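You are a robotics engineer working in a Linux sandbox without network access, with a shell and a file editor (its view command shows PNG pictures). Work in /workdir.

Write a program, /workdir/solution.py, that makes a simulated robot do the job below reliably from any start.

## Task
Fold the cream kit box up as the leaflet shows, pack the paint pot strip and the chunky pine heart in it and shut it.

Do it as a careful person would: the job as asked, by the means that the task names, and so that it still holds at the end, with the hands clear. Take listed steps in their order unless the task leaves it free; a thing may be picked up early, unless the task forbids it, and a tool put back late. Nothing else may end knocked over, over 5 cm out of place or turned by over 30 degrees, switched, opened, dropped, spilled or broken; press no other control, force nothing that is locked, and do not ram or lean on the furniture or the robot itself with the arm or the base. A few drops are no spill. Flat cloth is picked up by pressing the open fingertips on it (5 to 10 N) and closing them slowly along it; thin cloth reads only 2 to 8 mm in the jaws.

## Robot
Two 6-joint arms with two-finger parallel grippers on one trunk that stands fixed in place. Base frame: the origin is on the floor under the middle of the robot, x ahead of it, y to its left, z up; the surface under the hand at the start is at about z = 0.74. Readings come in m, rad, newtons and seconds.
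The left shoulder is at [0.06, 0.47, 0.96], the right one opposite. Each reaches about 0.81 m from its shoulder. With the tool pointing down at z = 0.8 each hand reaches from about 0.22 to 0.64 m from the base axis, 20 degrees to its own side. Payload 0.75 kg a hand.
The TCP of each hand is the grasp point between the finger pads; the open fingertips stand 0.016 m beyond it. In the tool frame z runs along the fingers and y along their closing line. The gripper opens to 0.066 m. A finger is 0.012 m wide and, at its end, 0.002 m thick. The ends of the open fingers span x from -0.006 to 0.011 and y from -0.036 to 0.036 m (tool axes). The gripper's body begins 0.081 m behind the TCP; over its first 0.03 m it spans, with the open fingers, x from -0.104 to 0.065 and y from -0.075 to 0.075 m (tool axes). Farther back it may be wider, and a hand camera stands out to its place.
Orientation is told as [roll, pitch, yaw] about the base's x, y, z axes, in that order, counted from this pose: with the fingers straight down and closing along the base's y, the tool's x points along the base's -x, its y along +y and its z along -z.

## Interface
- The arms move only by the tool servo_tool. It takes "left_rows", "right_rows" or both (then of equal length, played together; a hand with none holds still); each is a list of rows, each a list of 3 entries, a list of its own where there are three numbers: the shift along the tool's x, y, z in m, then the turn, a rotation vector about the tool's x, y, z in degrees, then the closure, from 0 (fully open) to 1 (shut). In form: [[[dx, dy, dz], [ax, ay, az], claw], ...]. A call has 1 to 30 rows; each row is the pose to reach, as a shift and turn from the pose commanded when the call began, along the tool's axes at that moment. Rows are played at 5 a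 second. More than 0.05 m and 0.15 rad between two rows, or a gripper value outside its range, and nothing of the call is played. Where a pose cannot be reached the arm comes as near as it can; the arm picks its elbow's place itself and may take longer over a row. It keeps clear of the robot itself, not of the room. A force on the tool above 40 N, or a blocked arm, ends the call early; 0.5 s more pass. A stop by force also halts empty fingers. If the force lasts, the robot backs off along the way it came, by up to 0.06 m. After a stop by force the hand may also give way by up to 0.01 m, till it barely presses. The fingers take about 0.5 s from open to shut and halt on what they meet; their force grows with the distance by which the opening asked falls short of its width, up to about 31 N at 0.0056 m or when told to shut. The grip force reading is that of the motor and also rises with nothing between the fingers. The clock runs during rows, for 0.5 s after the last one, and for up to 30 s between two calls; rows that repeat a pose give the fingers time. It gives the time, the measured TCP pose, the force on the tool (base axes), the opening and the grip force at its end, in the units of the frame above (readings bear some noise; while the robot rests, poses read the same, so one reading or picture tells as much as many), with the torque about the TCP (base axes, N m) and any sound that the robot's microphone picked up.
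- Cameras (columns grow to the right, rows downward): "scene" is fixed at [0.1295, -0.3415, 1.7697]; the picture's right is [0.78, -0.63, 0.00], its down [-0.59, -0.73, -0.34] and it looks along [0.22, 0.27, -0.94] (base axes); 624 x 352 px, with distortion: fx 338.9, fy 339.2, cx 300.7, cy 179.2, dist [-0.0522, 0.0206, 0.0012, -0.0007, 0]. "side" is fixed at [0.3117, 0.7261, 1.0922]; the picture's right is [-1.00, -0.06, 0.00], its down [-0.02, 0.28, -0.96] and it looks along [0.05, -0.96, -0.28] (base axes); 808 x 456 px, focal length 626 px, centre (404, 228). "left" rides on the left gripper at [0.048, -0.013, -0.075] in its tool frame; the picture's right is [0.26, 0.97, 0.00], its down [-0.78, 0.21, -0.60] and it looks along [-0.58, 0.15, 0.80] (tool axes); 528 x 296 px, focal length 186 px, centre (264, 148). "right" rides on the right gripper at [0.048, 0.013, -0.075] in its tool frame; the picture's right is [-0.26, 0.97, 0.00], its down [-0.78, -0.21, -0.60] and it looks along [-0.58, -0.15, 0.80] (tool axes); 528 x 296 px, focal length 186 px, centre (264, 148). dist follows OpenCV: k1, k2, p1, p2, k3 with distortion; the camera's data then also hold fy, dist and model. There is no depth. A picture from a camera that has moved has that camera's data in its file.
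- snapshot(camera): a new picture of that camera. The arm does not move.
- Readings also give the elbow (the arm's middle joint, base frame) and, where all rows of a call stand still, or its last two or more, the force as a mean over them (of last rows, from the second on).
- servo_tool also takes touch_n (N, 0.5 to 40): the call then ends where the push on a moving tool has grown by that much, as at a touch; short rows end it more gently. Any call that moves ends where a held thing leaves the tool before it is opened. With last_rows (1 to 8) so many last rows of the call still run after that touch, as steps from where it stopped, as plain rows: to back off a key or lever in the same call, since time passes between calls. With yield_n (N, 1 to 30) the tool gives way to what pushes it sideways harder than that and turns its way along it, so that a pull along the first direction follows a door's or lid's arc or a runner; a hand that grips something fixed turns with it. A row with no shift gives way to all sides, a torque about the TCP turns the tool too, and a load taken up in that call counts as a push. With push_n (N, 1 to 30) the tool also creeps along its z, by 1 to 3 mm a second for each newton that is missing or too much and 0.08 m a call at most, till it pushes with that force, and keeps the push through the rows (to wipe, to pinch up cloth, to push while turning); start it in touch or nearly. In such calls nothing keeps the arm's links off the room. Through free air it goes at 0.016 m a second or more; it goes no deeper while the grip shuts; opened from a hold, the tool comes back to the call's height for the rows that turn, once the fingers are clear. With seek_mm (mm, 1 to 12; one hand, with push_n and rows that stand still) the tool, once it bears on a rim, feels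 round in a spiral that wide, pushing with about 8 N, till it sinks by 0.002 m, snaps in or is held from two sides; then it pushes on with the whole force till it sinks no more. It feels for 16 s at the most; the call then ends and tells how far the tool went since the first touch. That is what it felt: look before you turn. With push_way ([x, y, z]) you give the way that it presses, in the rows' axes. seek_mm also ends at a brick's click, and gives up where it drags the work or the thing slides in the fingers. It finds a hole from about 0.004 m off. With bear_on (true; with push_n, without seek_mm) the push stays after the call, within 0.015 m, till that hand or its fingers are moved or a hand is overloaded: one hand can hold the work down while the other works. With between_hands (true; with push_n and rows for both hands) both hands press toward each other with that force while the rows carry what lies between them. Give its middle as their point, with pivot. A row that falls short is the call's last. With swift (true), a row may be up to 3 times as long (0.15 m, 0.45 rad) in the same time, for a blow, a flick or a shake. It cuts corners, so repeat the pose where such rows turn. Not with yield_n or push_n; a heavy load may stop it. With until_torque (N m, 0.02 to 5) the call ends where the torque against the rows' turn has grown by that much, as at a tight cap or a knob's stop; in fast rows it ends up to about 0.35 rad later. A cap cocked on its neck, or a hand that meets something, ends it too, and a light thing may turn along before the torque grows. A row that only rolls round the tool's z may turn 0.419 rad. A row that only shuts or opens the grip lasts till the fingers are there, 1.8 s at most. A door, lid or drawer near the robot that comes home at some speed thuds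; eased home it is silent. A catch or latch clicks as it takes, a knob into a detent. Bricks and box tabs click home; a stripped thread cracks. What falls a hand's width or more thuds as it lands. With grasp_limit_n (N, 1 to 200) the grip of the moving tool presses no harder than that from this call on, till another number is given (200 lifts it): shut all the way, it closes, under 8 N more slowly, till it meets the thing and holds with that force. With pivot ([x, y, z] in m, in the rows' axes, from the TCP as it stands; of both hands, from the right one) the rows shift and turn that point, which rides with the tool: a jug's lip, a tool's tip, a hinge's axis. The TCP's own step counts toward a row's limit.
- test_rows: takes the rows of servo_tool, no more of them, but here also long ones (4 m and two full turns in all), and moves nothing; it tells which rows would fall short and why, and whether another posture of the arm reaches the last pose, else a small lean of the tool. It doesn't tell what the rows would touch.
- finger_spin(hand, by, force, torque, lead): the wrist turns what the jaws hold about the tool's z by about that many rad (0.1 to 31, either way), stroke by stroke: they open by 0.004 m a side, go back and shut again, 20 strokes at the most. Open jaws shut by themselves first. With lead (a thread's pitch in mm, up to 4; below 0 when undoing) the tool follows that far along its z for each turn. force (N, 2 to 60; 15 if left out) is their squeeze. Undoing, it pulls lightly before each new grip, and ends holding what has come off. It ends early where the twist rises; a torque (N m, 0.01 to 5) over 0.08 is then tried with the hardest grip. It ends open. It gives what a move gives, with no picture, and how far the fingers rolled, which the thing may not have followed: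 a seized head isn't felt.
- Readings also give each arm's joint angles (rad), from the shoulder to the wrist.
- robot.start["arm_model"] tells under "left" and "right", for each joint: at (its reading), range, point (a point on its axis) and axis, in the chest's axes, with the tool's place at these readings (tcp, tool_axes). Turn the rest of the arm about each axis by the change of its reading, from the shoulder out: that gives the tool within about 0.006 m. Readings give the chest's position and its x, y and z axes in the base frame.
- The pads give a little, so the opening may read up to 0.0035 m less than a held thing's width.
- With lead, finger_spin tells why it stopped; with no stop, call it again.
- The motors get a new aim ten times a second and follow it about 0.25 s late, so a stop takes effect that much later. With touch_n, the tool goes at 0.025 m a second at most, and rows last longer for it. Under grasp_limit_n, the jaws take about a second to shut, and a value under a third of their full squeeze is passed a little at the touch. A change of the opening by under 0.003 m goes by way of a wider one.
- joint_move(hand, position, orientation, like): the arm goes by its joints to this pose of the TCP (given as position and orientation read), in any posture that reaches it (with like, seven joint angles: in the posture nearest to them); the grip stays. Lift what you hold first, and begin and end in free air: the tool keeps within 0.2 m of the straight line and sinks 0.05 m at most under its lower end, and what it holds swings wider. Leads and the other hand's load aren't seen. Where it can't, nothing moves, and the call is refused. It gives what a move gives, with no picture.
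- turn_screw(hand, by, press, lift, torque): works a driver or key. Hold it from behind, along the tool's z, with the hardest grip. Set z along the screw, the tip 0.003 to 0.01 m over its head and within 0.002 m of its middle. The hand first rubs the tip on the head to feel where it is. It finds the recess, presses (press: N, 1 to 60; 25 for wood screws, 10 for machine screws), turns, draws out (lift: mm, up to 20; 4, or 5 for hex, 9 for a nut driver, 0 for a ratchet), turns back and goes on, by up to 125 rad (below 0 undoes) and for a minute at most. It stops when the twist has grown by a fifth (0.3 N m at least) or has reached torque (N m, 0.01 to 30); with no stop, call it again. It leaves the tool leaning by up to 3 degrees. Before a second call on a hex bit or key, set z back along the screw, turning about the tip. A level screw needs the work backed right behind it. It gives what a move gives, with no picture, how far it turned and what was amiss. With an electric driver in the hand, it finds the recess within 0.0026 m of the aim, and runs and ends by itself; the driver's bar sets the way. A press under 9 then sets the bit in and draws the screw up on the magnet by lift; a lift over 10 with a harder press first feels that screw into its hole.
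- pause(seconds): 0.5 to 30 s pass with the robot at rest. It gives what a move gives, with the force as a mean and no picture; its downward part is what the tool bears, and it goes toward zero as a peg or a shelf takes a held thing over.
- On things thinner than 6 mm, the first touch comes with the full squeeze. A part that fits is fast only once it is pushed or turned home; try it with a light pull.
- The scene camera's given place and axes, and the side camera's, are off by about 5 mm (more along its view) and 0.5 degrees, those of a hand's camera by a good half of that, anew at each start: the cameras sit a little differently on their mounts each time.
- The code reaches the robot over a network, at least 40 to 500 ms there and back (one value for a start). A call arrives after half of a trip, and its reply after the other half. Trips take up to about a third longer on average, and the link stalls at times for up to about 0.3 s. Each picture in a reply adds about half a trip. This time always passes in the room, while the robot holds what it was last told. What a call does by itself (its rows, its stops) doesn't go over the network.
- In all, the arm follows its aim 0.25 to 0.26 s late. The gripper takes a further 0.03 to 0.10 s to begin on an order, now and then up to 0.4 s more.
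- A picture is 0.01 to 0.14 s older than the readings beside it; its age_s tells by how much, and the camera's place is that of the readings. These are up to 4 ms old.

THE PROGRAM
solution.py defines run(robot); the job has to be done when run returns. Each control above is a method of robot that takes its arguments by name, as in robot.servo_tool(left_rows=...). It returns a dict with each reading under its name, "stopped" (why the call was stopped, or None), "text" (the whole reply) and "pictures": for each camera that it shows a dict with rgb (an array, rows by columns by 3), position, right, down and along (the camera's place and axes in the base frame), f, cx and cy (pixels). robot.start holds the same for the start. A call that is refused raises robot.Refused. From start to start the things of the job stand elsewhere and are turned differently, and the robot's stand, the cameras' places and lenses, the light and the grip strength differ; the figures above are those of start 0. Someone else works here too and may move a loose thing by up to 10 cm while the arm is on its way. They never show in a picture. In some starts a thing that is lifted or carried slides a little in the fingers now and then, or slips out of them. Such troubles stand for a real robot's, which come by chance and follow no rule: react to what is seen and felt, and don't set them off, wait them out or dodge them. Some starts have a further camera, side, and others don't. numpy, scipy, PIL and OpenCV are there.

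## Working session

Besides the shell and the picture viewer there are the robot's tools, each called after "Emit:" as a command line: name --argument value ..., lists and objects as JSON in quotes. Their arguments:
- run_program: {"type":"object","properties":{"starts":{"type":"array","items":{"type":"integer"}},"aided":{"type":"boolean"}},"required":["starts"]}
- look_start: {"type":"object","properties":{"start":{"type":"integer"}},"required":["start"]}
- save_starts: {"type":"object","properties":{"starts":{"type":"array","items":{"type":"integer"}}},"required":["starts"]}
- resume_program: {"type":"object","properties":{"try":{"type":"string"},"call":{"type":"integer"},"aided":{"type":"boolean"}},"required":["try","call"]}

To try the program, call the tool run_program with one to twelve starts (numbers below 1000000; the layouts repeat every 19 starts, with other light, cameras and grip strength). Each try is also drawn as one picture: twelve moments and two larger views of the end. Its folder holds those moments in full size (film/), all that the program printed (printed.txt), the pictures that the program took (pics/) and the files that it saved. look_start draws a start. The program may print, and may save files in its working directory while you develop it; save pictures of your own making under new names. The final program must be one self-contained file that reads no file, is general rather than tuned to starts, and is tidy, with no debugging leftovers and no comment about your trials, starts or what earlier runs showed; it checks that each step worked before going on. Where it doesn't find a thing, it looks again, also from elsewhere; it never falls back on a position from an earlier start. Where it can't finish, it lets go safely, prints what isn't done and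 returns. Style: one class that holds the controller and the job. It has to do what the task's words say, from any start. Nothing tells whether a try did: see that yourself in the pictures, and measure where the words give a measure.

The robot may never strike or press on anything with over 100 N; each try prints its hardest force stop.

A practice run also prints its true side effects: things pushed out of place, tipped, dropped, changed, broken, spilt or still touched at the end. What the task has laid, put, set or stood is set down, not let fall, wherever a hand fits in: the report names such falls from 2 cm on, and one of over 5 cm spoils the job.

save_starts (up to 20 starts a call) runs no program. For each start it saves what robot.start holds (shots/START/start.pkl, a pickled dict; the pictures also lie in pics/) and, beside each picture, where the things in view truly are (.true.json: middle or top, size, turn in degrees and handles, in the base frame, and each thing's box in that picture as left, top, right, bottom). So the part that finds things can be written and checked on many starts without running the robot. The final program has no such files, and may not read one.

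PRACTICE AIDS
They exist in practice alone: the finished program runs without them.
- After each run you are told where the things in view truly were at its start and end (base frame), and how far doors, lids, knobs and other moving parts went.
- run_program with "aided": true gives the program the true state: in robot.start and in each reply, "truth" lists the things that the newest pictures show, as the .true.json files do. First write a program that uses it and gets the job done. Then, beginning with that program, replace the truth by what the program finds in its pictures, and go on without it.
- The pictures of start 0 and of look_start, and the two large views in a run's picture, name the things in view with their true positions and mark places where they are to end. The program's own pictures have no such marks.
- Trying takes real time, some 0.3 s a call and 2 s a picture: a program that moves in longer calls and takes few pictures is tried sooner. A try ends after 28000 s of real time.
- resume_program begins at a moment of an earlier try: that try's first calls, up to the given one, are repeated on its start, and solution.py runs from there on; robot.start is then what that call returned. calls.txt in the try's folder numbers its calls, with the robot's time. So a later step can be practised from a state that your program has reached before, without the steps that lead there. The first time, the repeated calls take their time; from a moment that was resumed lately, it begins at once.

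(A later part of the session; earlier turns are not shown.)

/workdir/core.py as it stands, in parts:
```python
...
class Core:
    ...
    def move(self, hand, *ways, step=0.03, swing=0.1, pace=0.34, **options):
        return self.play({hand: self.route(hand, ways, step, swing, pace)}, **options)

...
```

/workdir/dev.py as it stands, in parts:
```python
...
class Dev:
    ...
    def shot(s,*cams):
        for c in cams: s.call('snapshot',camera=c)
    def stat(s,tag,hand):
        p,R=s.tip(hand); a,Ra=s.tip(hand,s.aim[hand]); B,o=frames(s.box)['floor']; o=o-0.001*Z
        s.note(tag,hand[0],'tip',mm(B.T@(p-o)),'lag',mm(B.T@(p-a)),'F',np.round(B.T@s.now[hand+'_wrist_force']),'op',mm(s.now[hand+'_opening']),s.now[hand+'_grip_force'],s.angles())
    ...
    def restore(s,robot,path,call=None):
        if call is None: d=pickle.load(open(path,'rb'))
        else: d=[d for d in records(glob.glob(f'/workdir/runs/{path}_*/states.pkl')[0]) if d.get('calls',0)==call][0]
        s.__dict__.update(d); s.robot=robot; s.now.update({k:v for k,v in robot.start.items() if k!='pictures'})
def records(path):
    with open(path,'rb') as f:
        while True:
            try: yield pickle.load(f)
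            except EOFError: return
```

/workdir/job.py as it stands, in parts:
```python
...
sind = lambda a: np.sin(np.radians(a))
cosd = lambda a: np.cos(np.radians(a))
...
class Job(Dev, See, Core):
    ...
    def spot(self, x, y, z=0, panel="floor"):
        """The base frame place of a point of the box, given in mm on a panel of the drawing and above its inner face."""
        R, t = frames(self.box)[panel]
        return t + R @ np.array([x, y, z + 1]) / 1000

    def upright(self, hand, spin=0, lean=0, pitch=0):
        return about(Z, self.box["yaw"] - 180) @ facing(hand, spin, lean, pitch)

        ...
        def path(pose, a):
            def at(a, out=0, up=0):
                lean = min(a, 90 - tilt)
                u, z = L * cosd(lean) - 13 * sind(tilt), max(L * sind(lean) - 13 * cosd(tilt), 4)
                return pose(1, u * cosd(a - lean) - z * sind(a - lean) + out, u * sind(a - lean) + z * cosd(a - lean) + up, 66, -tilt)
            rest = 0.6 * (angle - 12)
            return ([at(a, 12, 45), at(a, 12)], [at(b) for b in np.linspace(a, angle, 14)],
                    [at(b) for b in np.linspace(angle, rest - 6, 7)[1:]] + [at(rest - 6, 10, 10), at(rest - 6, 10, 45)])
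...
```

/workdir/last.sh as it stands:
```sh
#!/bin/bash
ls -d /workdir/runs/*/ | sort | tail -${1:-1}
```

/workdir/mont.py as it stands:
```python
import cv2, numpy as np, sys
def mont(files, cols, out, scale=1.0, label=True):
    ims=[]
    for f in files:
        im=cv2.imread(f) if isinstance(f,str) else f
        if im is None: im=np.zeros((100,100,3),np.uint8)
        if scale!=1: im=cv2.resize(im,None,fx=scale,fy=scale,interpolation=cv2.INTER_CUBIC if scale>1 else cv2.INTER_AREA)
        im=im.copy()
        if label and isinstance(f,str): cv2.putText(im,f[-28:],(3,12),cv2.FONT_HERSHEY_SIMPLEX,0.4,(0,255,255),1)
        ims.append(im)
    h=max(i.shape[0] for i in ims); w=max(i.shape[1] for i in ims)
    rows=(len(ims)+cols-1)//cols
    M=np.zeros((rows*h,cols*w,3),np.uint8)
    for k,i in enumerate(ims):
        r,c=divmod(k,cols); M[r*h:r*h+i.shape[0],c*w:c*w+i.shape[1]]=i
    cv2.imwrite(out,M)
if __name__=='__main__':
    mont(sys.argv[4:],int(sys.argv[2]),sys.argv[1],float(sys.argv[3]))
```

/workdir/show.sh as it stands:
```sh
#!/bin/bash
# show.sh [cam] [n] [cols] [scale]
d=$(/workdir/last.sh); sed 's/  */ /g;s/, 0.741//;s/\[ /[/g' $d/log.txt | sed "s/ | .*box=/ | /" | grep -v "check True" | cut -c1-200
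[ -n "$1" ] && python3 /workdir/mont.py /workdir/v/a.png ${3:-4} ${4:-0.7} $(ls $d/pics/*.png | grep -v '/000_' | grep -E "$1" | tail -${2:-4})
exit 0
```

```bash
cd /workdir; cat see.py
```

```text
import cv2
from core import *

X, Y, Z = np.eye(3)
TABLE = 0.74
CARD = 0.002
# The blank in mm (x to the box's right, y toward its lid): parent panel, a point of the crease, the way
# from the crease into the panel, and the outline from one end of the crease to the other.
MIDDLE = {
    "floor": (None, (0, 0), (0, 1), [(76.2, -80.6), (76.2, 80.6)]),
    "front": ("floor", (0, -80.6), (0, -1), [(76, -80.6), (76, -133)]),
    "ridge": ("front", (0, -133), (0, -1), [(76, -133), (73, -138.9)]),
    "inner": ("ridge", (0, -138.9), (0, -1), [(73.2, -138.9), (70.7, -191), (61, -191), (61, -193), (25, -193), (25, -191)]),
    "back": ("floor", (0, 80.6), (0, 1), [(76, 80.6), (76, 133.1)]),
    "lid": ("back", (0, 133.1), (0, 1), [(76, 133.1), (72, 138), (72, 279), (72, 286.2)]),
    "flap": ("lid", (0, 286.2), (0, 1), [(67.5, 286.2), (56.5, 330)])}
PAIRED = {
    "side": ("floor", (76.2, 0), (1, 0), [(76.2, -77.4), (129, -77.4), (129, 77.4), (76.2, 77.4)]),
    "front ear": ("side", (103, -77.7), (0, -1), [(78, -77.7), (78, -136.1), (117.8, -136.1), (127.5, -116.6), (127.5, -77.7)]),
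    "back ear": ("side", (103, 77.7), (0, 1), [(78, 77.7), (78, 136.1), (117.8, 136.1), (127.5, 116.6), (127.5, 77.7)]),
    "wing": ("lid", (72, 210), (1, 0), [(72, 138), (84, 141), (100, 156), (110.6, 173), (117.3, 189), (117.3, 262.3), (72, 279.4)])}
# One open finger's outline in the tool frame: up the ridge, across the end and down the pad's edge.
FINGER = np.array([[12.27, 42.02, -4], [8.38, 32.78, 16], [-1.63, 32.64, 16], [-8.19, 34.28, -4]]) / 1000
# How far each reading may be off: six joints, the arm's stand, and the shift and turn of the camera on its mount.
DOUBT = np.r_[np.radians([1, 1, 1, 2, 3, 5]), [0.004] * 3, [0.003] * 3, [0.005] * 3]


def panels():
    """Every panel of the blank, in metres, with points along its cut edges and their outward normals."""
    found = {}
    for name, (parent, at, way, half) in MIDDLE.items():
        found[name] = parent, at, way, half + [(-x, y) for x, y in half[::-1]], 1
    for name, (parent, at, way, outline) in PAIRED.items():
        for hand, sign in (("right", 1), ("left", -1)):
            found[f"{hand} {name}"] = (parent if parent in MIDDLE else f"{hand} {parent}"), at, way, outline, sign
    for name, (parent, at, way, outline, sign) in found.items():
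        outline = np.array(outline) * [sign, 1] / 1000
        spin = np.sign(cv2.contourArea(np.float32(outline * 1000), True))
        points, normals = [], []
        for a, b in zip(outline, np.roll(outline, -1, 0)):
            length = np.linalg.norm(b - a)
            for t in np.arange(0.003, length - 0.0025, 0.004):
                points.append([*(a + (b - a) * t / length), 0])
                normals.append([spin * (b - a)[1] / length, -spin * (b - a)[0] / length, 0])
        found[name] = dict(parent=parent, at=np.array([sign * at[0], at[1], 0]) / 1000, way=np.array([sign * way[0], way[1], 0.0]),
                           outline=outline, points=np.array(points), normals=np.array(normals))
    return found


PANELS = panels()


def inside(outline, points):
    a, b = outline[None], np.roll(outline, -1, 0)[None]
    x, y = points[:, :1], points[:, 1:2]
    crossing = a[..., 0] + (y - a[..., 1]) * (b[..., 0] - a[..., 0]) / (b[..., 1] - a[..., 1] + 1e-12)
    return (((a[..., 1] > y) != (b[..., 1] > y)) & (x < crossing)).sum(1) % 2 == 1


def frames(box):
    """Turn and shift that take each panel from the flat drawing to the base frame."""
    placed = {"floor": (about(Z, box["yaw"]), np.array([box["x"], box["y"], TABLE + CARD / 2]))}
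    for name, panel in PANELS.items():
        if panel["parent"]:
            R, t = placed[panel["parent"]]
            fold = about(np.cross(panel["way"], Z), box.get(name, 0))
            placed[name] = R @ fold, t + R @ (panel["at"] - fold @ panel["at"])
    return placed


class View:
    """A picture together with the place of its camera."""

    def __init__(self, picture):
        self.lens = picture
        self.rgb = picture["rgb"]
        self.log = np.log(self.rgb.astype(np.float32) + 8)
        self.at = np.array(picture["position"])
        self.axes = Rotation.from_matrix(np.array([picture["right"], picture["down"], picture["along"]]).T).as_matrix()

    def project(self, points, nudge=np.zeros(6)):
        seen = (points - self.at - nudge[:3]) @ turn(nudge[3:]) @ self.axes
        depth = np.where(seen[..., 2] > 0.01, seen[..., 2], 1e-4)
        x, y = np.clip(seen[..., 0] / depth, -2.5, 2.5), np.clip(seen[..., 1] / depth, -2.5, 2.5)
        k1, k2, p1, p2, k3 = self.lens.get("dist", np.zeros(5))
        r = x * x + y * y
        swell = 1 + r * (k1 + r * (k2 + r * k3))
        x, y = x * swell + 2 * p1 * x * y + p2 * (r + 2 * x * x), y * swell + p1 * (r + 2 * y * y) + 2 * p2 * x * y
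        return np.stack([self.lens["cx"] + self.lens["f"] * x, self.lens["cy"] + self.lens.get("fy", self.lens["f"]) * y], -1) - 0.5

    def sample(self, pixels):
        """Logarithm of the colour at these pixels; black beyond the picture."""
        pixels = np.float32(pixels)
        return cv2.remap(self.log, pixels[..., 0], pixels[..., 1], cv2.INTER_LINEAR, borderValue=(2, 2, 2))

    def nudge(self, by):
        self.at, self.axes = self.at + by[:3], turn(by[3:]) @ self.axes


class See:
    def match_blank(self, view, near=None):
        """Lays the flat drawing over the table as the view shows it; gives the best place and its score."""
        cell = 0.004
        xs, ys = np.arange(-0.1, 1.0, cell), np.arange(-0.9, 0.7, cell)
        colour = view.sample(view.project(np.stack(np.broadcast_arrays(xs, ys[:, None], TABLE), -1)))
        pale, lit = colour[..., 2] - colour[..., 0], colour.mean(-1) > np.log(80)
        work = np.outer(abs(ys + 0.1) < 0.5, abs(xs - 0.4) < 0.2)
        if (lit & work).sum() < 500:
            return None, 0
        wood = np.percentile(pale[lit & work], 20)
        card = np.float32(np.where(lit, np.clip((pale - wood - 0.17) / 0.1, -1, 1), 0))
        best = None, 0
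        for yaw in np.arange(0, 360, 3.0) if near is None else near["yaw"] + np.arange(-10, 11, 2.0):
            shape = np.zeros((185, 185), np.uint8)
            for panel in PANELS.values():
                cv2.fillPoly(shape, [np.int32(16 * (92 + panel["outline"] @ about(Z, yaw)[:2, :2].T / cell))], 1, shift=4)
            shape = cv2.morphologyEx(shape, cv2.MORPH_CLOSE, np.ones((3, 3)))
            rim = np.float32(shape) - cv2.blur(np.float32(shape), (9, 9))
            score = cv2.filter2D(card, -1, rim / abs(rim).sum(), borderType=cv2.BORDER_CONSTANT)
            score *= work if near is None else np.hypot(xs - near["x"], ys[:, None] - near["y"]) < 0.07
            row, column = np.unravel_index(score.argmax(), score.shape)
            if score.max() > best[1]:
                best = dict(x=xs[column], y=ys[row], yaw=yaw), score.max()
        return best

    def rim_points(self, view, box):
        """Points on the box's edges that the view can see: panel, place on it, outward normal, and whether card lies behind."""
        placed = frames(box)
        names = np.concatenate([[name] * len(panel["points"]) for name, panel in PANELS.items()])
        normals = np.vstack([panel["normals"] for panel in PANELS.values()])
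        points = np.vstack([panel["points"] + Z * CARD / 2 * np.sign((view.at - placed[name][1]) @ placed[name][0][:, 2])
                            for name, panel in PANELS.items()])
        on, off = self.placed(placed, names, points - 0.001 * normals), self.placed(placed, names, points + 0.004 * normals)
        hidden, backed = np.zeros((2, len(points)), bool)
        for name, (R, t) in placed.items():
            eye = (view.at - t) @ R
            for where, found, limit in ((on, hidden, 0.975), (off, backed, 50)):
                ray = (where - view.at) @ R
                part = -eye[2] / (ray[:, 2] + 1e-12)
                found |= (names != name) & (part > 0) & (part < limit) & inside(PANELS[name]["outline"], eye + part[:, None] * ray)
        return names[~hidden], points[~hidden], normals[~hidden], backed[~hidden]

    def placed(self, placed, names, points):
        out = np.empty_like(points)
        for name, (R, t) in placed.items():
            out[names == name] = points[names == name] @ R.T + t
        return out

    def find_edges(self, view, box, reach):
        """Looks across each edge, up to reach pixels from where it is expected, for the step from card to wood."""
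        names, points, normals, backed = self.rim_points(view, box)
        placed = frames(box)
        at, ahead, out = [view.project(self.placed(placed, names, points + 0.001 * way)) for way in (0, np.cross(Z, normals), normals)]
        along = (ahead - at) / (np.linalg.norm(ahead - at, axis=1, keepdims=True) + 1e-9)
        across = along[:, ::-1] * [-1, 1]
        across *= np.sign(((out - at) * across).sum(1, keepdims=True))
        steps = np.arange(-reach - 3, reach + 3.01, 0.5)
        line = np.mean([view.sample(at[:, None] + steps[:, None] * across[:, None] + k * along[:, None]) for k in (-1.2, 0, 1.2)], 0)
        sums = np.cumsum(np.pad(line, ((0, 0), (1, 0), (0, 0))), 1)
        drop = (2 * sums[:, 4:-4] - sums[:, :-8] - sums[:, 8:]) / 4
        steps = steps[3:-4] + 0.25
        dark = cv2.blur(np.float32(line.mean(-1) < np.log(70)), (15, 1))[:, 3:-4] > 0.25
        strength = np.where(dark, 0, drop[..., 2] - drop[..., 0])
        best = np.clip(strength.argmax(1), 1, len(steps) - 2)
        a, b, c = [strength[np.arange(len(at)), best + k] for k in (-1, 0, 1)]
        offset = steps[best] + 0.25 * np.clip((a - c) / np.minimum(a - 2 * b + c, -1e-6), -2, 2)
        good = (b > 0.07) & ~backed & (abs(offset) < reach)
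        self.expected = (~backed & ~dark[:, len(steps) // 2]).sum()
        return names[good], points[good], (at + offset[:, None] * across)[good], across[good]

    def place_camera(self, view, box, reaches=(12, 8, 5, 3, 2)):
        """Moves the view's camera till the box's edges fit; gives the weight of the fit, or None if it is poor."""
        for reach in reaches:
            names, points, pixels, across = self.find_edges(view, box, reach)
            if len(points) < 30:
                return None
            points = self.placed(frames(box), names, points)
            for _ in range(4):
                misses = [((view.project(points, by) - pixels) * across).sum(1) for by in np.vstack([np.zeros(6), 1e-5 * np.eye(6)])]
                miss, slopes = misses[0], (np.array(misses[1:]) - misses[0]).T / 1e-5
                weighted = slopes / (1 + (miss / max(0.4, reach / 5)) ** 2)[:, None]
                view.nudge(-np.linalg.solve(weighted.T @ slopes + reach * np.diag([3e3] * 3 + [1e2] * 3), weighted.T @ miss))
        self.fit = len(points), self.expected, np.median(abs(miss))
        return weighted.T @ slopes if (abs(miss) < 1).sum() > 0.6 * self.expected else None

    def camera(self, hand, q, error):
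        p, R = self.chain(hand, q + error[:6])[:2]
        at, axes = self.mount[hand]
        return p + error[6:9] + R @ (at + error[9:12]), R @ turn(error[12:]) @ axes

    def look(self, hand, picture=None):
        view = View(picture or self.call("snapshot", camera=hand)["pictures"][hand])
        p, R = self.reading(hand)
        self.mount.setdefault(hand, (R.T @ (view.at - p), R.T @ view.axes))
        view.q = self.joints(hand)
        view.at, view.axes = self.camera(hand, view.q, self.error[hand])
        return view

    def find_fingers(self, hand, view):
        """Tells how the camera sits on its mount from where the open fingers show: shift and turn, and their weight."""
        view = View(view.lens)
        view.at, view.axes = self.mount[hand]
        grey, by = view.rgb.astype(np.float32).mean(2), np.zeros(6)
        ends = np.array([finger[k:k + 2] for finger in (FINGER, FINGER[::-1] * [1, -1, 1]) for k in range(3)])
        points = (ends[:, :1] + np.linspace(0.15, 0.85, 10)[:, None] * (ends[:, 1:] - ends[:, :1])).reshape(-1, 3)
        prior = np.diag(1 / DOUBT[9:] ** 2)
        for reach in (16, 10, 6, 3, 2, 2):
            along = np.repeat(view.project(ends[:, 1], by) - view.project(ends[:, 0], by), 10, 0)
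            across = along[:, ::-1] * [-1, 1] / np.linalg.norm(along, axis=1, keepdims=True)
            at, steps = view.project(points, by), np.arange(-reach - 2, reach + 2.01, 0.25)
            across *= np.sign(across[15] @ (at[15] - at[5] / 2 - at[25] / 2))
            line = np.float32(at[:, None] + steps[:, None] * across[:, None])
            line = cv2.remap(grey, line[..., 0], line[..., 1], cv2.INTER_LINEAR)
            rise = np.maximum(line[:, 4:] - line[:, :-4], 0) * (line[:, :-4] < 90)
            rise *= abs(np.arange(rise.shape[1]) - rise.argmax(1)[:, None]) <= 6
            pixels = at + across * (rise @ steps[2:-2] / (rise.sum(1) + 1e-9))[:, None]
            for _ in range(3):
                misses = [((view.project(points, by + d) - pixels) * across).sum(1) for d in np.vstack([np.zeros(6), 1e-5 * np.eye(6)])]
                miss, slopes = misses[0], (np.array(misses[1:]) - misses[0]).T / 1e-5
                weighted = slopes * ((rise.max(1) > 15) / (0.4 + (miss / max(0.8, reach / 3)) ** 2))[:, None]
                by = by - np.linalg.solve(weighted.T @ slopes + prior, weighted.T @ miss + prior @ by)
        self.fit = np.median(abs(miss))
        return by, weighted.T @ slopes + prior

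    def sight(self, hand, view):
        """Finds the flat blank in a hand's view, and keeps where that puts the camera as seen from the blank."""
        seen, score = self.match_blank(view, self.box)
        if score < 0.08:
            return False
        R = about(Z, self.box["yaw"] - seen["yaw"])
        view.at, view.axes = R @ (view.at - [seen["x"], seen["y"], 0]) + [self.box["x"], self.box["y"], 0], R @ view.axes
        weight = self.place_camera(view, self.box)
        if weight is None:
            return False
        R, t = frames(self.box)["floor"]
        spread = np.linalg.inv(weight + np.eye(6)) + np.diag([0.0003] * 3 + [0.001] * 3) ** 2
        self.sights.append((hand, view.q, R.T @ (view.at - t), R.T @ view.axes, np.linalg.cholesky(np.linalg.inv(spread)).T))
        return True

    def calibrate(self):
        """Fits the errors of both arms, and the blank's place, to all sights of the blank and of the fingers."""
        def misses(guess):
            error = dict(zip(HANDS, guess[:30].reshape(2, 15) * DOUBT))
            R, t = about(Z, guess[32]), np.r_[guess[30:32] / 100, TABLE + CARD / 2]
            out = [guess[:30]]
            for hand, q, at, axes, weight in self.sights:
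                p, facing = self.camera(hand, q, error[hand])
                out.append(weight @ np.r_[p - t - R @ at, rotvec(facing @ (R @ axes).T)])
            for hand, (by, weight) in self.fingers.items():
                out.append(np.linalg.cholesky(weight).T @ (error[hand][9:] - by))
            return np.concatenate(out)

        guess = np.r_[self.error["left"] / DOUBT, self.error["right"] / DOUBT, 100 * self.box["x"], 100 * self.box["y"], self.box["yaw"]]
        for limit in (1e3, 1e3, 6, 3, 3):
            miss = misses(guess)
            slopes = np.array([misses(guess + by) - miss for by in 1e-4 * np.eye(len(guess))]).T / 1e-4
            weighted = slopes / (1 + (miss / limit) ** 2)[:, None]
            guess -= np.linalg.solve(weighted.T @ slopes, weighted.T @ miss)
        self.error = dict(zip(HANDS, guess[:30].reshape(2, 15) * DOUBT))
        self.box.update(x=guess[30] / 100, y=guess[31] / 100, yaw=guess[32])
        self.fit = miss, np.sqrt(np.diag(np.linalg.inv(weighted.T @ slopes)))

    def locate(self, views, doubts, reaches=(10, 6, 3, 2)):
        """Fits the named measures of the box, each doubted by so much, to the views; tells whether the edges fit."""
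        keys, before = list(doubts), dict(self.box)
        scale = np.r_[list(doubts.values()), ([0.0005] * 3 + [0.002] * 3) * len(views)]
        guess = np.zeros(len(scale))
        state = lambda guess: {**before, **{key: before.get(key, 0) + by for key, by in zip(keys, guess * scale)}}
        for reach in reaches:
            edges, expected = [], 0
            for view in views:
                edges.append(self.find_edges(view, state(guess), reach))
                expected += self.expected

            def misses(guess):
                placed, nudges = frames(state(guess)), (guess * scale)[len(keys):].reshape(-1, 6)
                return np.concatenate([((view.project(self.placed(placed, names, points), by) - pixels) * across).sum(1)
                                       for view, by, (names, points, pixels, across) in zip(views, nudges, edges)])

            if sum(len(found[0]) for found in edges) < 20:
                return False
            for _ in range(3):
                miss = misses(guess)
                slopes = np.array([misses(guess + by) - miss for by in 1e-3 * np.eye(len(guess))]).T / 1e-3
                weighted = slopes / (1 + (miss / max(0.5, reach / 4)) ** 2)[:, None]
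                firmness = weighted.T @ slopes + np.eye(len(guess))
                guess -= np.linalg.solve(firmness, weighted.T @ miss + guess)
        self.doubt = dict(zip(keys, np.sqrt(np.diag(np.linalg.inv(firmness))) * scale))
        self.fit = int((abs(miss) < 1).sum()), int(expected), round(float(np.median(abs(miss))), 2)
        if (abs(miss) < 1).sum() < 0.5 * expected:
            return False
        self.box = state(guess)
        return True
```

View /workdir/start0/pics/000_scene.png

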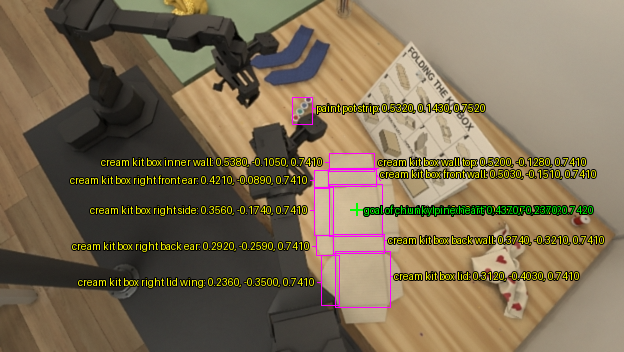

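```bash
cd /workdir; ./show.sh "left|right" 6 3 0.8 | tail -14; ls runs/072*/film | head -20
```

```text
[488 962] tuck r tip [0.9 135.1 69. ] lag [0.9 0.1 -3. ] F [2. 1. 2.] op 0.2 25.8 Rs=89 Ls=89 Rb=89 Lb=89 front=90 ridge=90 inner=89 back=25 lid=58 Rw=86 Lw=86 flap=56 box=340,-20,182
[490 964] tuck r tip [-0.6 126.6 51.4] lag [-0.6 1.6 -2.6] F [3. 2. 2.] op 0.2 26.4 Rs=89 Ls=89 Rb=89 Lb=89 front=90 ridge=90 inner=89 back=28 lid=63 Rw=86 Lw=86 flap=56 box=340,-20,182
[492 966] tuck r tip [-2.6 106.7 61.7] lag [-2.6 2.1 -1.8] F [3. 4. 1.] op 29.9 0.2 Rs=89 Ls=89 Rb=89 Lb=89 front=90 ridge=90 inner=89 back=56 lid=61 Rw=85 Lw=86 flap=56 box=341,-21,182 tilt=2
[494 968] tuck r tip [-1.7 94.4 56.8] lag [-1.7 2.3 -3.1] F [2. 4. 2.] op 50.0 0.0 Rs=89 Ls=89 Rb=91 Lb=91 front=90 ridge=90 inner=89 back=73 lid=54 Rw=85 Lw=86 flap=56 box=341,-19,182 tilt=1
[496 970] tuck r tip [-2.6 81.5 55.2] lag [-2.6 2.8 -2.6] F [3. 4. 3.] op 57.8 0.0 Rs=89 Ls=89 Rb=90 Lb=91 front=90 ridge=90 inner=90 back=81 lid=55 Rw=86 Lw=86 flap=56 box=342,-19,182
[498 972] tuck r tip [-2. 69.9 50.9] lag [-2. 0.6 -1.8] F [2. 3. 3.] op 65.7 0.1 Rs=89 Ls=89 Rb=90 Lb=90 front=90 ridge=90 inner=90 back=85 lid=64 Rw=87 Lw=87 flap=56 box=341,-19,182
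[500 973] tuck r tip [-1. 59.7 53.8] lag [-1. -1.2 -0.6] F [-1. 0. -2.] op 65.7 0.2 Rs=89 Ls=89 Rb=89 Lb=89 front=90 ridge=90 inner=90 back=86 lid=70 Rw=88 Lw=88 flap=56 box=341,-19,182
[500 973] KEEP astride
[502 976] tuck l tip [-0.7 -120.6 81.7] lag [-0.7 -0.6 -1.3] F [0. 0. -3.] op 0.0 25.5 Rs=89 Ls=89 Rb=89 Lb=89 front=90 ridge=90 back=86 lid=70 Rw=88 Lw=88 flap=56 box=341,-19,182
[504 978] tuck l tip [0.3 -86.4 68.2] lag [0.3 -1.4 -3.8] F [-0. -0. 1.] op 0.0 25.3 Rs=89 Ls=89 Rb=89 Lb=89 front=90 ridge=90 back=85 lid=70 Rw=87 Lw=87 flap=63 box=342,-18,182
[506 980] tuck l tip [-0.7 -66.9 58.7] lag [-0.7 -3.9 -5.3] F [0. -1. 1.] op 0.0 25.8 Rs=89 Ls=89 Rb=89 Lb=89 front=90 ridge=90 back=85 lid=69 Rw=87 Lw=87 flap=90 box=342,-18,181
[509 982] tuck r tip [-6.2 50.6 58.4] lag [-6.2 -6. 10.9] F [5. 6. 15.] op 66.1 0.4 Rs=89 Ls=89 Rb=89 Lb=89 front=90 ridge=90 back=87 lid=79 Rw=88 Lw=88 flap=106 box=344,-14,182
00_875s.png
01_875s.png
02_923s.png
03_923s.png
04_923s.png
05_923s.png
06_972s.png
07_972s.png
08_972s.png
09_972s.png
10_983s.png
11_983s.png
```

View /workdir/v/a.png

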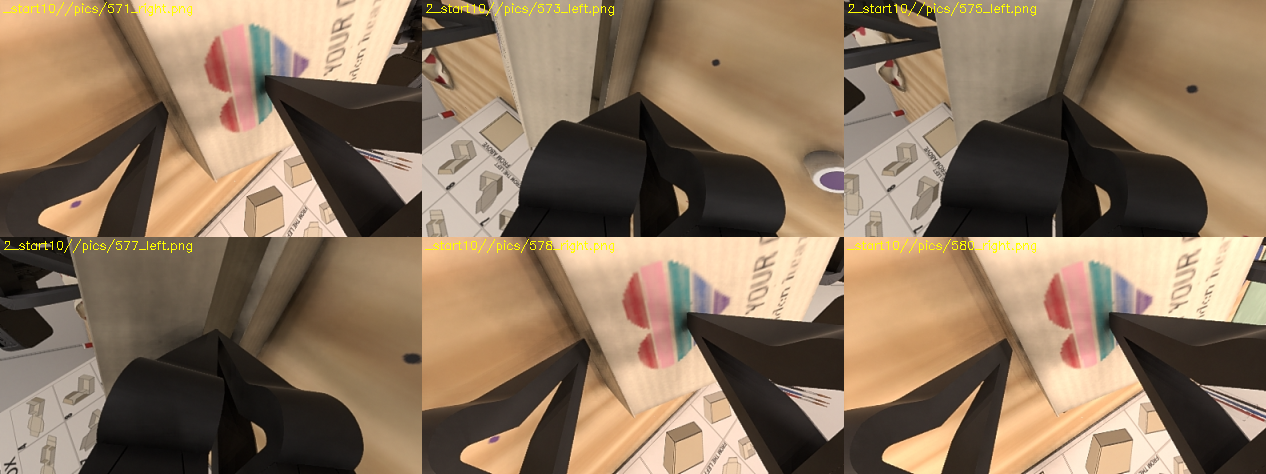

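```bash
cd /workdir; cat > solution.py <<'E'
import sys; sys.path.insert(0,'/workdir')
from job import *
def run(robot):
    self=j=Job.__new__(Job); j.restore(robot,'072',507)
    def astride(y, z, gap=0, lean=50):
        return self.spot(0, y + gap / 2 * cosd(lean), z - gap / 2 * sind(lean)), self.upright("right", 0, lean), 1 - gap / 66
    poke = lambda y, z, lean: (self.spot(0, y, z), self.upright("left", 0, lean), 1)
    def step(hand, *ways):
        assert self.move(hand, *ways, step=0.012, pace=0.12, slips=True)
        self.shot(hand); self.stat("tuck", hand)
        assert np.linalg.norm(self.tip(hand)[0] - ways[-1][0]) < 0.012
    step("right", astride(31, 68, 66, 35))
    step("left", poke(-100, 72, 45))
    step("right", astride(26, 58, 66, 28))
    step("right", astride(24, 52, 66, 20))
    step("left", poke(-90, 90, 35), poke(-58, 75, 30), poke(-58, 52, 30))
    step("right", astride(34, 65, 66, 20), astride(60, 140, 66, 20))
    step("left", poke(-58, 70, 30), poke(-80, 140, 30))
    self.robot.pause(seconds=5)
    self.shot("left", "right", "scene"); self.stat("off", "right")
E
python3 -c "
from dev import *
print([d.get('calls') for d in records(glob.glob('runs/072*/states.pkl')[0])])"; tail -8 runs/072*/calls.txt | cut -c1-100
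```

```text
[484, 485, 486, 488, 490, 492, 494, 496, 498, 500, 500, 502, 504, 507]
502 976.5 s snapshot
503 978.3 s servo_tool
504 978.6 s snapshot
505 980.1 s servo_tool
506 980.4 s snapshot
507 980.8 s snapshot
508 982.1 s servo_tool
509 982.4 s snapshot
```

Emit:
resume_program --try "072" --call 507 --aided true

```text
refused: try: one of 061_start10, 062_start10, 063_start10, 064_start10, 065_start10, 066_start10, 067_start10, 068_start10, 069_start10, 070_start10, 071_start10, 072_start10
```

```bash
cd /workdir; ./show.sh "left|right|scene" 6 3 0.8 | sed 's/Rs=.*ridge=90//' | tail -14
```

```text
[488 962] tuck r tip [0.9 135.1 69. ] lag [0.9 0.1 -3. ] F [2. 1. 2.] op 0.2 25.8  inner=89 back=25 lid=58 Rw=86 Lw=86 flap=56 box=340,-20,182
[490 964] tuck r tip [-0.6 126.6 51.4] lag [-0.6 1.6 -2.6] F [3. 2. 2.] op 0.2 26.4  inner=89 back=28 lid=63 Rw=86 Lw=86 flap=56 box=340,-20,182
[492 966] tuck r tip [-2.6 106.7 61.7] lag [-2.6 2.1 -1.8] F [3. 4. 1.] op 29.9 0.2  inner=89 back=56 lid=61 Rw=85 Lw=86 flap=56 box=341,-21,182 tilt=2
[494 968] tuck r tip [-1.7 94.4 56.8] lag [-1.7 2.3 -3.1] F [2. 4. 2.] op 50.0 0.0  inner=89 back=73 lid=54 Rw=85 Lw=86 flap=56 box=341,-19,182 tilt=1
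[496 970] tuck r tip [-2.6 81.5 55.2] lag [-2.6 2.8 -2.6] F [3. 4. 3.] op 57.8 0.0  inner=90 back=81 lid=55 Rw=86 Lw=86 flap=56 box=342,-19,182
[498 972] tuck r tip [-2. 69.9 50.9] lag [-2. 0.6 -1.8] F [2. 3. 3.] op 65.7 0.1  inner=90 back=85 lid=64 Rw=87 Lw=87 flap=56 box=341,-19,182
[500 973] tuck r tip [-1. 59.7 53.8] lag [-1. -1.2 -0.6] F [-1. 0. -2.] op 65.7 0.2  inner=90 back=86 lid=70 Rw=88 Lw=88 flap=56 box=341,-19,182
[500 973] KEEP astride
[502 976] tuck l tip [-0.7 -120.6 81.7] lag [-0.7 -0.6 -1.3] F [0. 0. -3.] op 0.0 25.5  back=86 lid=70 Rw=88 Lw=88 flap=56 box=341,-19,182
[504 978] tuck l tip [0.3 -86.4 68.2] lag [0.3 -1.4 -3.8] F [-0. -0. 1.] op 0.0 25.3  back=85 lid=70 Rw=87 Lw=87 flap=63 box=342,-18,182
[506 980] tuck l tip [-0.7 -66.9 58.7] lag [-0.7 -3.9 -5.3] F [0. -1. 1.] op 0.0 25.8  back=85 lid=69 Rw=87 Lw=87 flap=90 box=342,-18,181
[509 982] tuck r tip [-6.2 50.6 58.4] lag [-6.2 -6. 10.9] F [5. 6. 15.] op 66.1 0.4  back=87 lid=79 Rw=88 Lw=88 flap=106 box=344,-14,182
```

Emit:
resume_program --try "072_start10" --call 507 --aided true

```text
start 10: the program ran to its end; ended at 1004 s after 18 calls; force stops 0; side effects: none; picture: runs/073_start10/film.png
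truly, at the start (base frame, m): cream kit box middle [0.382, -0.011, 0.741], turned -172.0 degrees; paint pot strip middle [0.355, 0.302, 0.752], turned -99.0 degrees; cream kit box inside top [0.382, -0.012, 0.742], turned -172.0 degrees; chunky pine heart middle [0.459, 0.251, 0.75], turned 147.0 degrees; cream kit box right side middle [0.28, -0.025, 0.741], turned to -0.0 degrees (shut 90.0, open 0.0); cream kit box back wall middle [0.396, -0.117, 0.741], turned to -0.0 degrees (shut 90.0, open 0.0); cream kit box right back ear middle [0.295, -0.13, 0.741], turned to 0.0 degrees (shut 90.0, open 0.0); cream kit box front wall middle [0.367, 0.095, 0.741], turned to -0.0 degrees (shut 90.0, open 0.0); cream kit box inner wall middle [0.359, 0.152, 0.741], turned to -0.0 degrees (shut 90.0, open 0.0); cream kit box right front ear middle [0.266, 0.081, 0.741], turned to -0.0 degrees (shut 90.0, open 0.0); cream kit box left side middle [0.484, 0.003, 0.741], turned to -0.0 degrees (shut 90.0, open 0.0); cream kit box wall top middle [0.363, 0.124, 0.741], turned to -0.0 degrees (shut 90.0, open 0.0); cream kit box left back ear middle [0.498, -0.102, 0.741], turned to 0.0 degrees (shut 90.0, open 0.0); cream kit box left front ear middle [0.469, 0.109, 0.741], turned to -0.0 degrees (shut 90.0, open 0.0); cream kit box lid middle [0.41, -0.218, 0.741], turned to 0.0 degrees (shut 90.0, open 0.0); blue sock middle [0.549, 0.345, 0.744], its own corners (two of the hem, then the upper outer ends) [[0.408, 0.382, 0.745], [0.541, 0.279, 0.745], [0.701, 0.352, 0.746], [0.674, 0.402, 0.747]], the middle of its top edge [0.521, 0.35, 0.741], 100% lying open
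truly, at the end (base frame, m): cream kit box middle [0.343, -0.015, 0.741], turned -178.0 degrees; paint pot strip middle [0.355, 0.302, 0.752], turned -99.0 degrees; cream kit box inside top [0.343, -0.017, 0.742], turned -178.0 degrees; chunky pine heart middle [0.459, 0.251, 0.75], turned 147.0 degrees; cream kit box lid flap middle [0.34, 0.064, 0.853], turned to -6.6 degrees (shut 90.0, open 0.0); cream kit box wall top middle [0.34, 0.063, 0.794], turned to 89.4 degrees (shut 90.0, open 0.0); cream kit box lid middle [0.343, -0.027, 0.819], turned to 74.8 degrees (shut 90.0, open 0.0); cream kit box back wall middle [0.345, -0.097, 0.768], turned to 86.0 degrees (shut 90.0, open 0.0); cream kit box front wall middle [0.34, 0.066, 0.768], turned to 89.5 degrees (shut 90.0, open 0.0); cream kit box right back ear middle [0.297, -0.094, 0.768], turned to 89.4 degrees (shut 90.0, open 0.0); cream kit box left lid wing middle [0.416, -0.015, 0.801], turned to 87.7 degrees (shut 90.0, open 0.0); cream kit box right lid wing middle [0.27, -0.019, 0.801], turned to 87.7 degrees (shut 90.0, open 0.0); cream kit box left side middle [0.419, -0.013, 0.768], turned to 89.4 degrees (shut 90.0, open 0.0); cream kit box right side middle [0.266, -0.017, 0.768], turned to 89.4 degrees (shut 90.0, open 0.0); kit box leaflet middle [0.683, -0.065, 0.873], turned -97.0 degrees; blue sock middle [0.549, 0.345, 0.744], its own corners (two of the hem, then the upper outer ends) [[0.408, 0.382, 0.745], [0.541, 0.279, 0.745], [0.701, 0.352, 0.746], [0.674, 0.402, 0.747]], the middle of its top edge [0.521, 0.35, 0.741], 100% lying open
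truly, parts that move: cream kit box right side turns from 90 (shut) to 0 (open) degrees: -0 at the start, -0 to 89.4 on the way, 89.4 at the end; cream kit box back wall turns from 90 (shut) to 0 (open) degrees: -0 at the start, -0 to 90.5 on the way, 86 at the end; cream kit box right back ear turns from 90 (shut) to 0 (open) degrees: 0 at the start, 0 to 90.8 on the way, 89.4 at the end; cream kit box front wall turns from 90 (shut) to 0 (open) degrees: -0 at the start, -0 to 89.9 on the way, 89.5 at the end; cream kit box inner wall turns from 90 (shut) to 0 (open) degrees: -0 at the start, -0 to 89.7 on the way, 89.7 at the end; cream kit box right front ear turns from 90 (shut) to 0 (open) degrees: -0 at the start, -0 to -0 on the way, -0 at the end; cream kit box left side turns from 90 (shut) to 0 (open) degrees: -0 at the start, -0 to 89.4 on the way, 89.4 at the end; cream kit box wall top turns from 90 (shut) to 0 (open) degrees: -0 at the start, -0 to 89.9 on the way, 89.4 at the end
```

```bash
cd /workdir; ./show.sh "left|right|scene" 6 3 0.8 | sed 's/Rs=.*ridge=90//' | tail -14
```

```text
[509 982] tuck r tip [-3.4 54.9 58.3] lag [-3.4 -3.2 7.2] F [2. 3. 7.] op 65.9 0.7  inner=90 back=90 lid=64 Rw=87 flap=96 box=343,-17,181
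[511 984] tuck l tip [1.8 -101.7 71. ] lag [1.8 -1.7 -3. ] F [-4. 2. -4.] op 0.0 25.5  back=90 lid=65 Rw=87 flap=66 box=342,-16,182
[513 986] tuck r tip [-3.1 53.1 44.7] lag [-3.1 -2. 0.2] F [3. 2. 4.] op 65.9 0.2  back=89 lid=85 Rw=88 flap=54 box=342,-16,182
[515 987] tuck r tip [-3.4 53.1 46. ] lag [-3.4 -1.9 3.3] F [4. 5. 8.] op 65.8 0.5  back=90 lid=86 Rw=88 flap=38 box=342,-16,182
[517 990] tuck l tip [3.4 -59.5 52.9] lag [3.4 -1.5 -1.1] F [3. -4. 9.] op 0.0 26.0 Rs=89 Ls=89 Rb=89 Lb=89 front=89 ridge=89 back=88 lid=93 Rw=88 flap=-43 box=343,-16,182
[519 993] tuck r tip [2. 92. 126.5] lag [2. 1. -4.2] F [-2. -1. -2.] op 65.8 0.1 Rs=89 Ls=89 Rb=90 Lb=90 front=89 ridge=89 back=88 lid=93 Rw=88 flap=-46 box=343,-16,182
[521 996] tuck l tip [0.7 -81.1 138.2] lag [0.7 -1.1 -3.8] F [-2. 2. -3.] op 0.0 26.0 Rs=89 Ls=89 Rb=89 Lb=89 front=90 ridge=89 back=86 lid=76 Rw=88 flap=-7 box=343,-15,182
[524 996] off r tip [1.2 92.3 127.5] lag [1.2 1.3 -3.2] F [-2. -2. -2.] op 65.8 0.1 Rs=89 Ls=89 Rb=89 front=90 ridge=89 back=86 lid=75 Rw=88 Lw=88 flap=-7 box=343,-15,182
```

```bash
cd /workdir
cat > solution.py <<'E'
import sys; sys.path.insert(0,'/workdir')
from job import *
def run(robot):
    self=j=Job.__new__(Job); j.restore(robot,'072',500)
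    def astride(y, z, gap=0, lean=50):
        return self.spot(0, y + gap / 2 * cosd(lean), z - gap / 2 * sind(lean)), self.upright("right", 0, lean), 1 - gap / 66
    poke = lambda y, z, lean: (self.spot(0, y, z), self.upright("left", 0, lean), 1)
    def corner(rise, gap, lean=None, out=0, up=0):
        lean = 50 - rise if lean is None else lean
        y, z = 83 - 125 * cosd(rise), 52.4 + 125 * sind(rise)
        return (self.spot(0, y - (gap / 2 + out) * cosd(lean) - up * sind(lean), z - (gap / 2 + out) * sind(lean) + up * cosd(lean)),
                self.upright("left", 0, lean), 1 - gap / 66)
    def step(hand, *ways):
        assert self.move(hand, *ways, step=0.012, pace=0.12, slips=True)
        self.shot(hand); self.stat("tuck", hand)
        assert np.linalg.norm(self.tip(hand)[0] - ways[-1][0]) < 0.012
    step("left", poke(-100, 35, 45), poke(-135, 50, 35), poke(-135, 130, 28), corner(22, 66, None, 7, 55))
    step("left", corner(22, 66, None, 7, 16), corner(22, 66))
    step("left", corner(22, 34))
    step("left", corner(13, 34))
    step("left", corner(13, 60, 25))
    step("left", corner(6, 66, 15))
    step("left", corner(-1, 66, 10))
    step("right", astride(46, 84, 66, 41), astride(80, 140, 66, 20))
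    step("left", corner(-1, 66, 10, 0, 70))
    self.robot.pause(seconds=5)
    self.shot("left", "right", "scene"); self.stat("off", "right")
E
```

```text
(no output)
```

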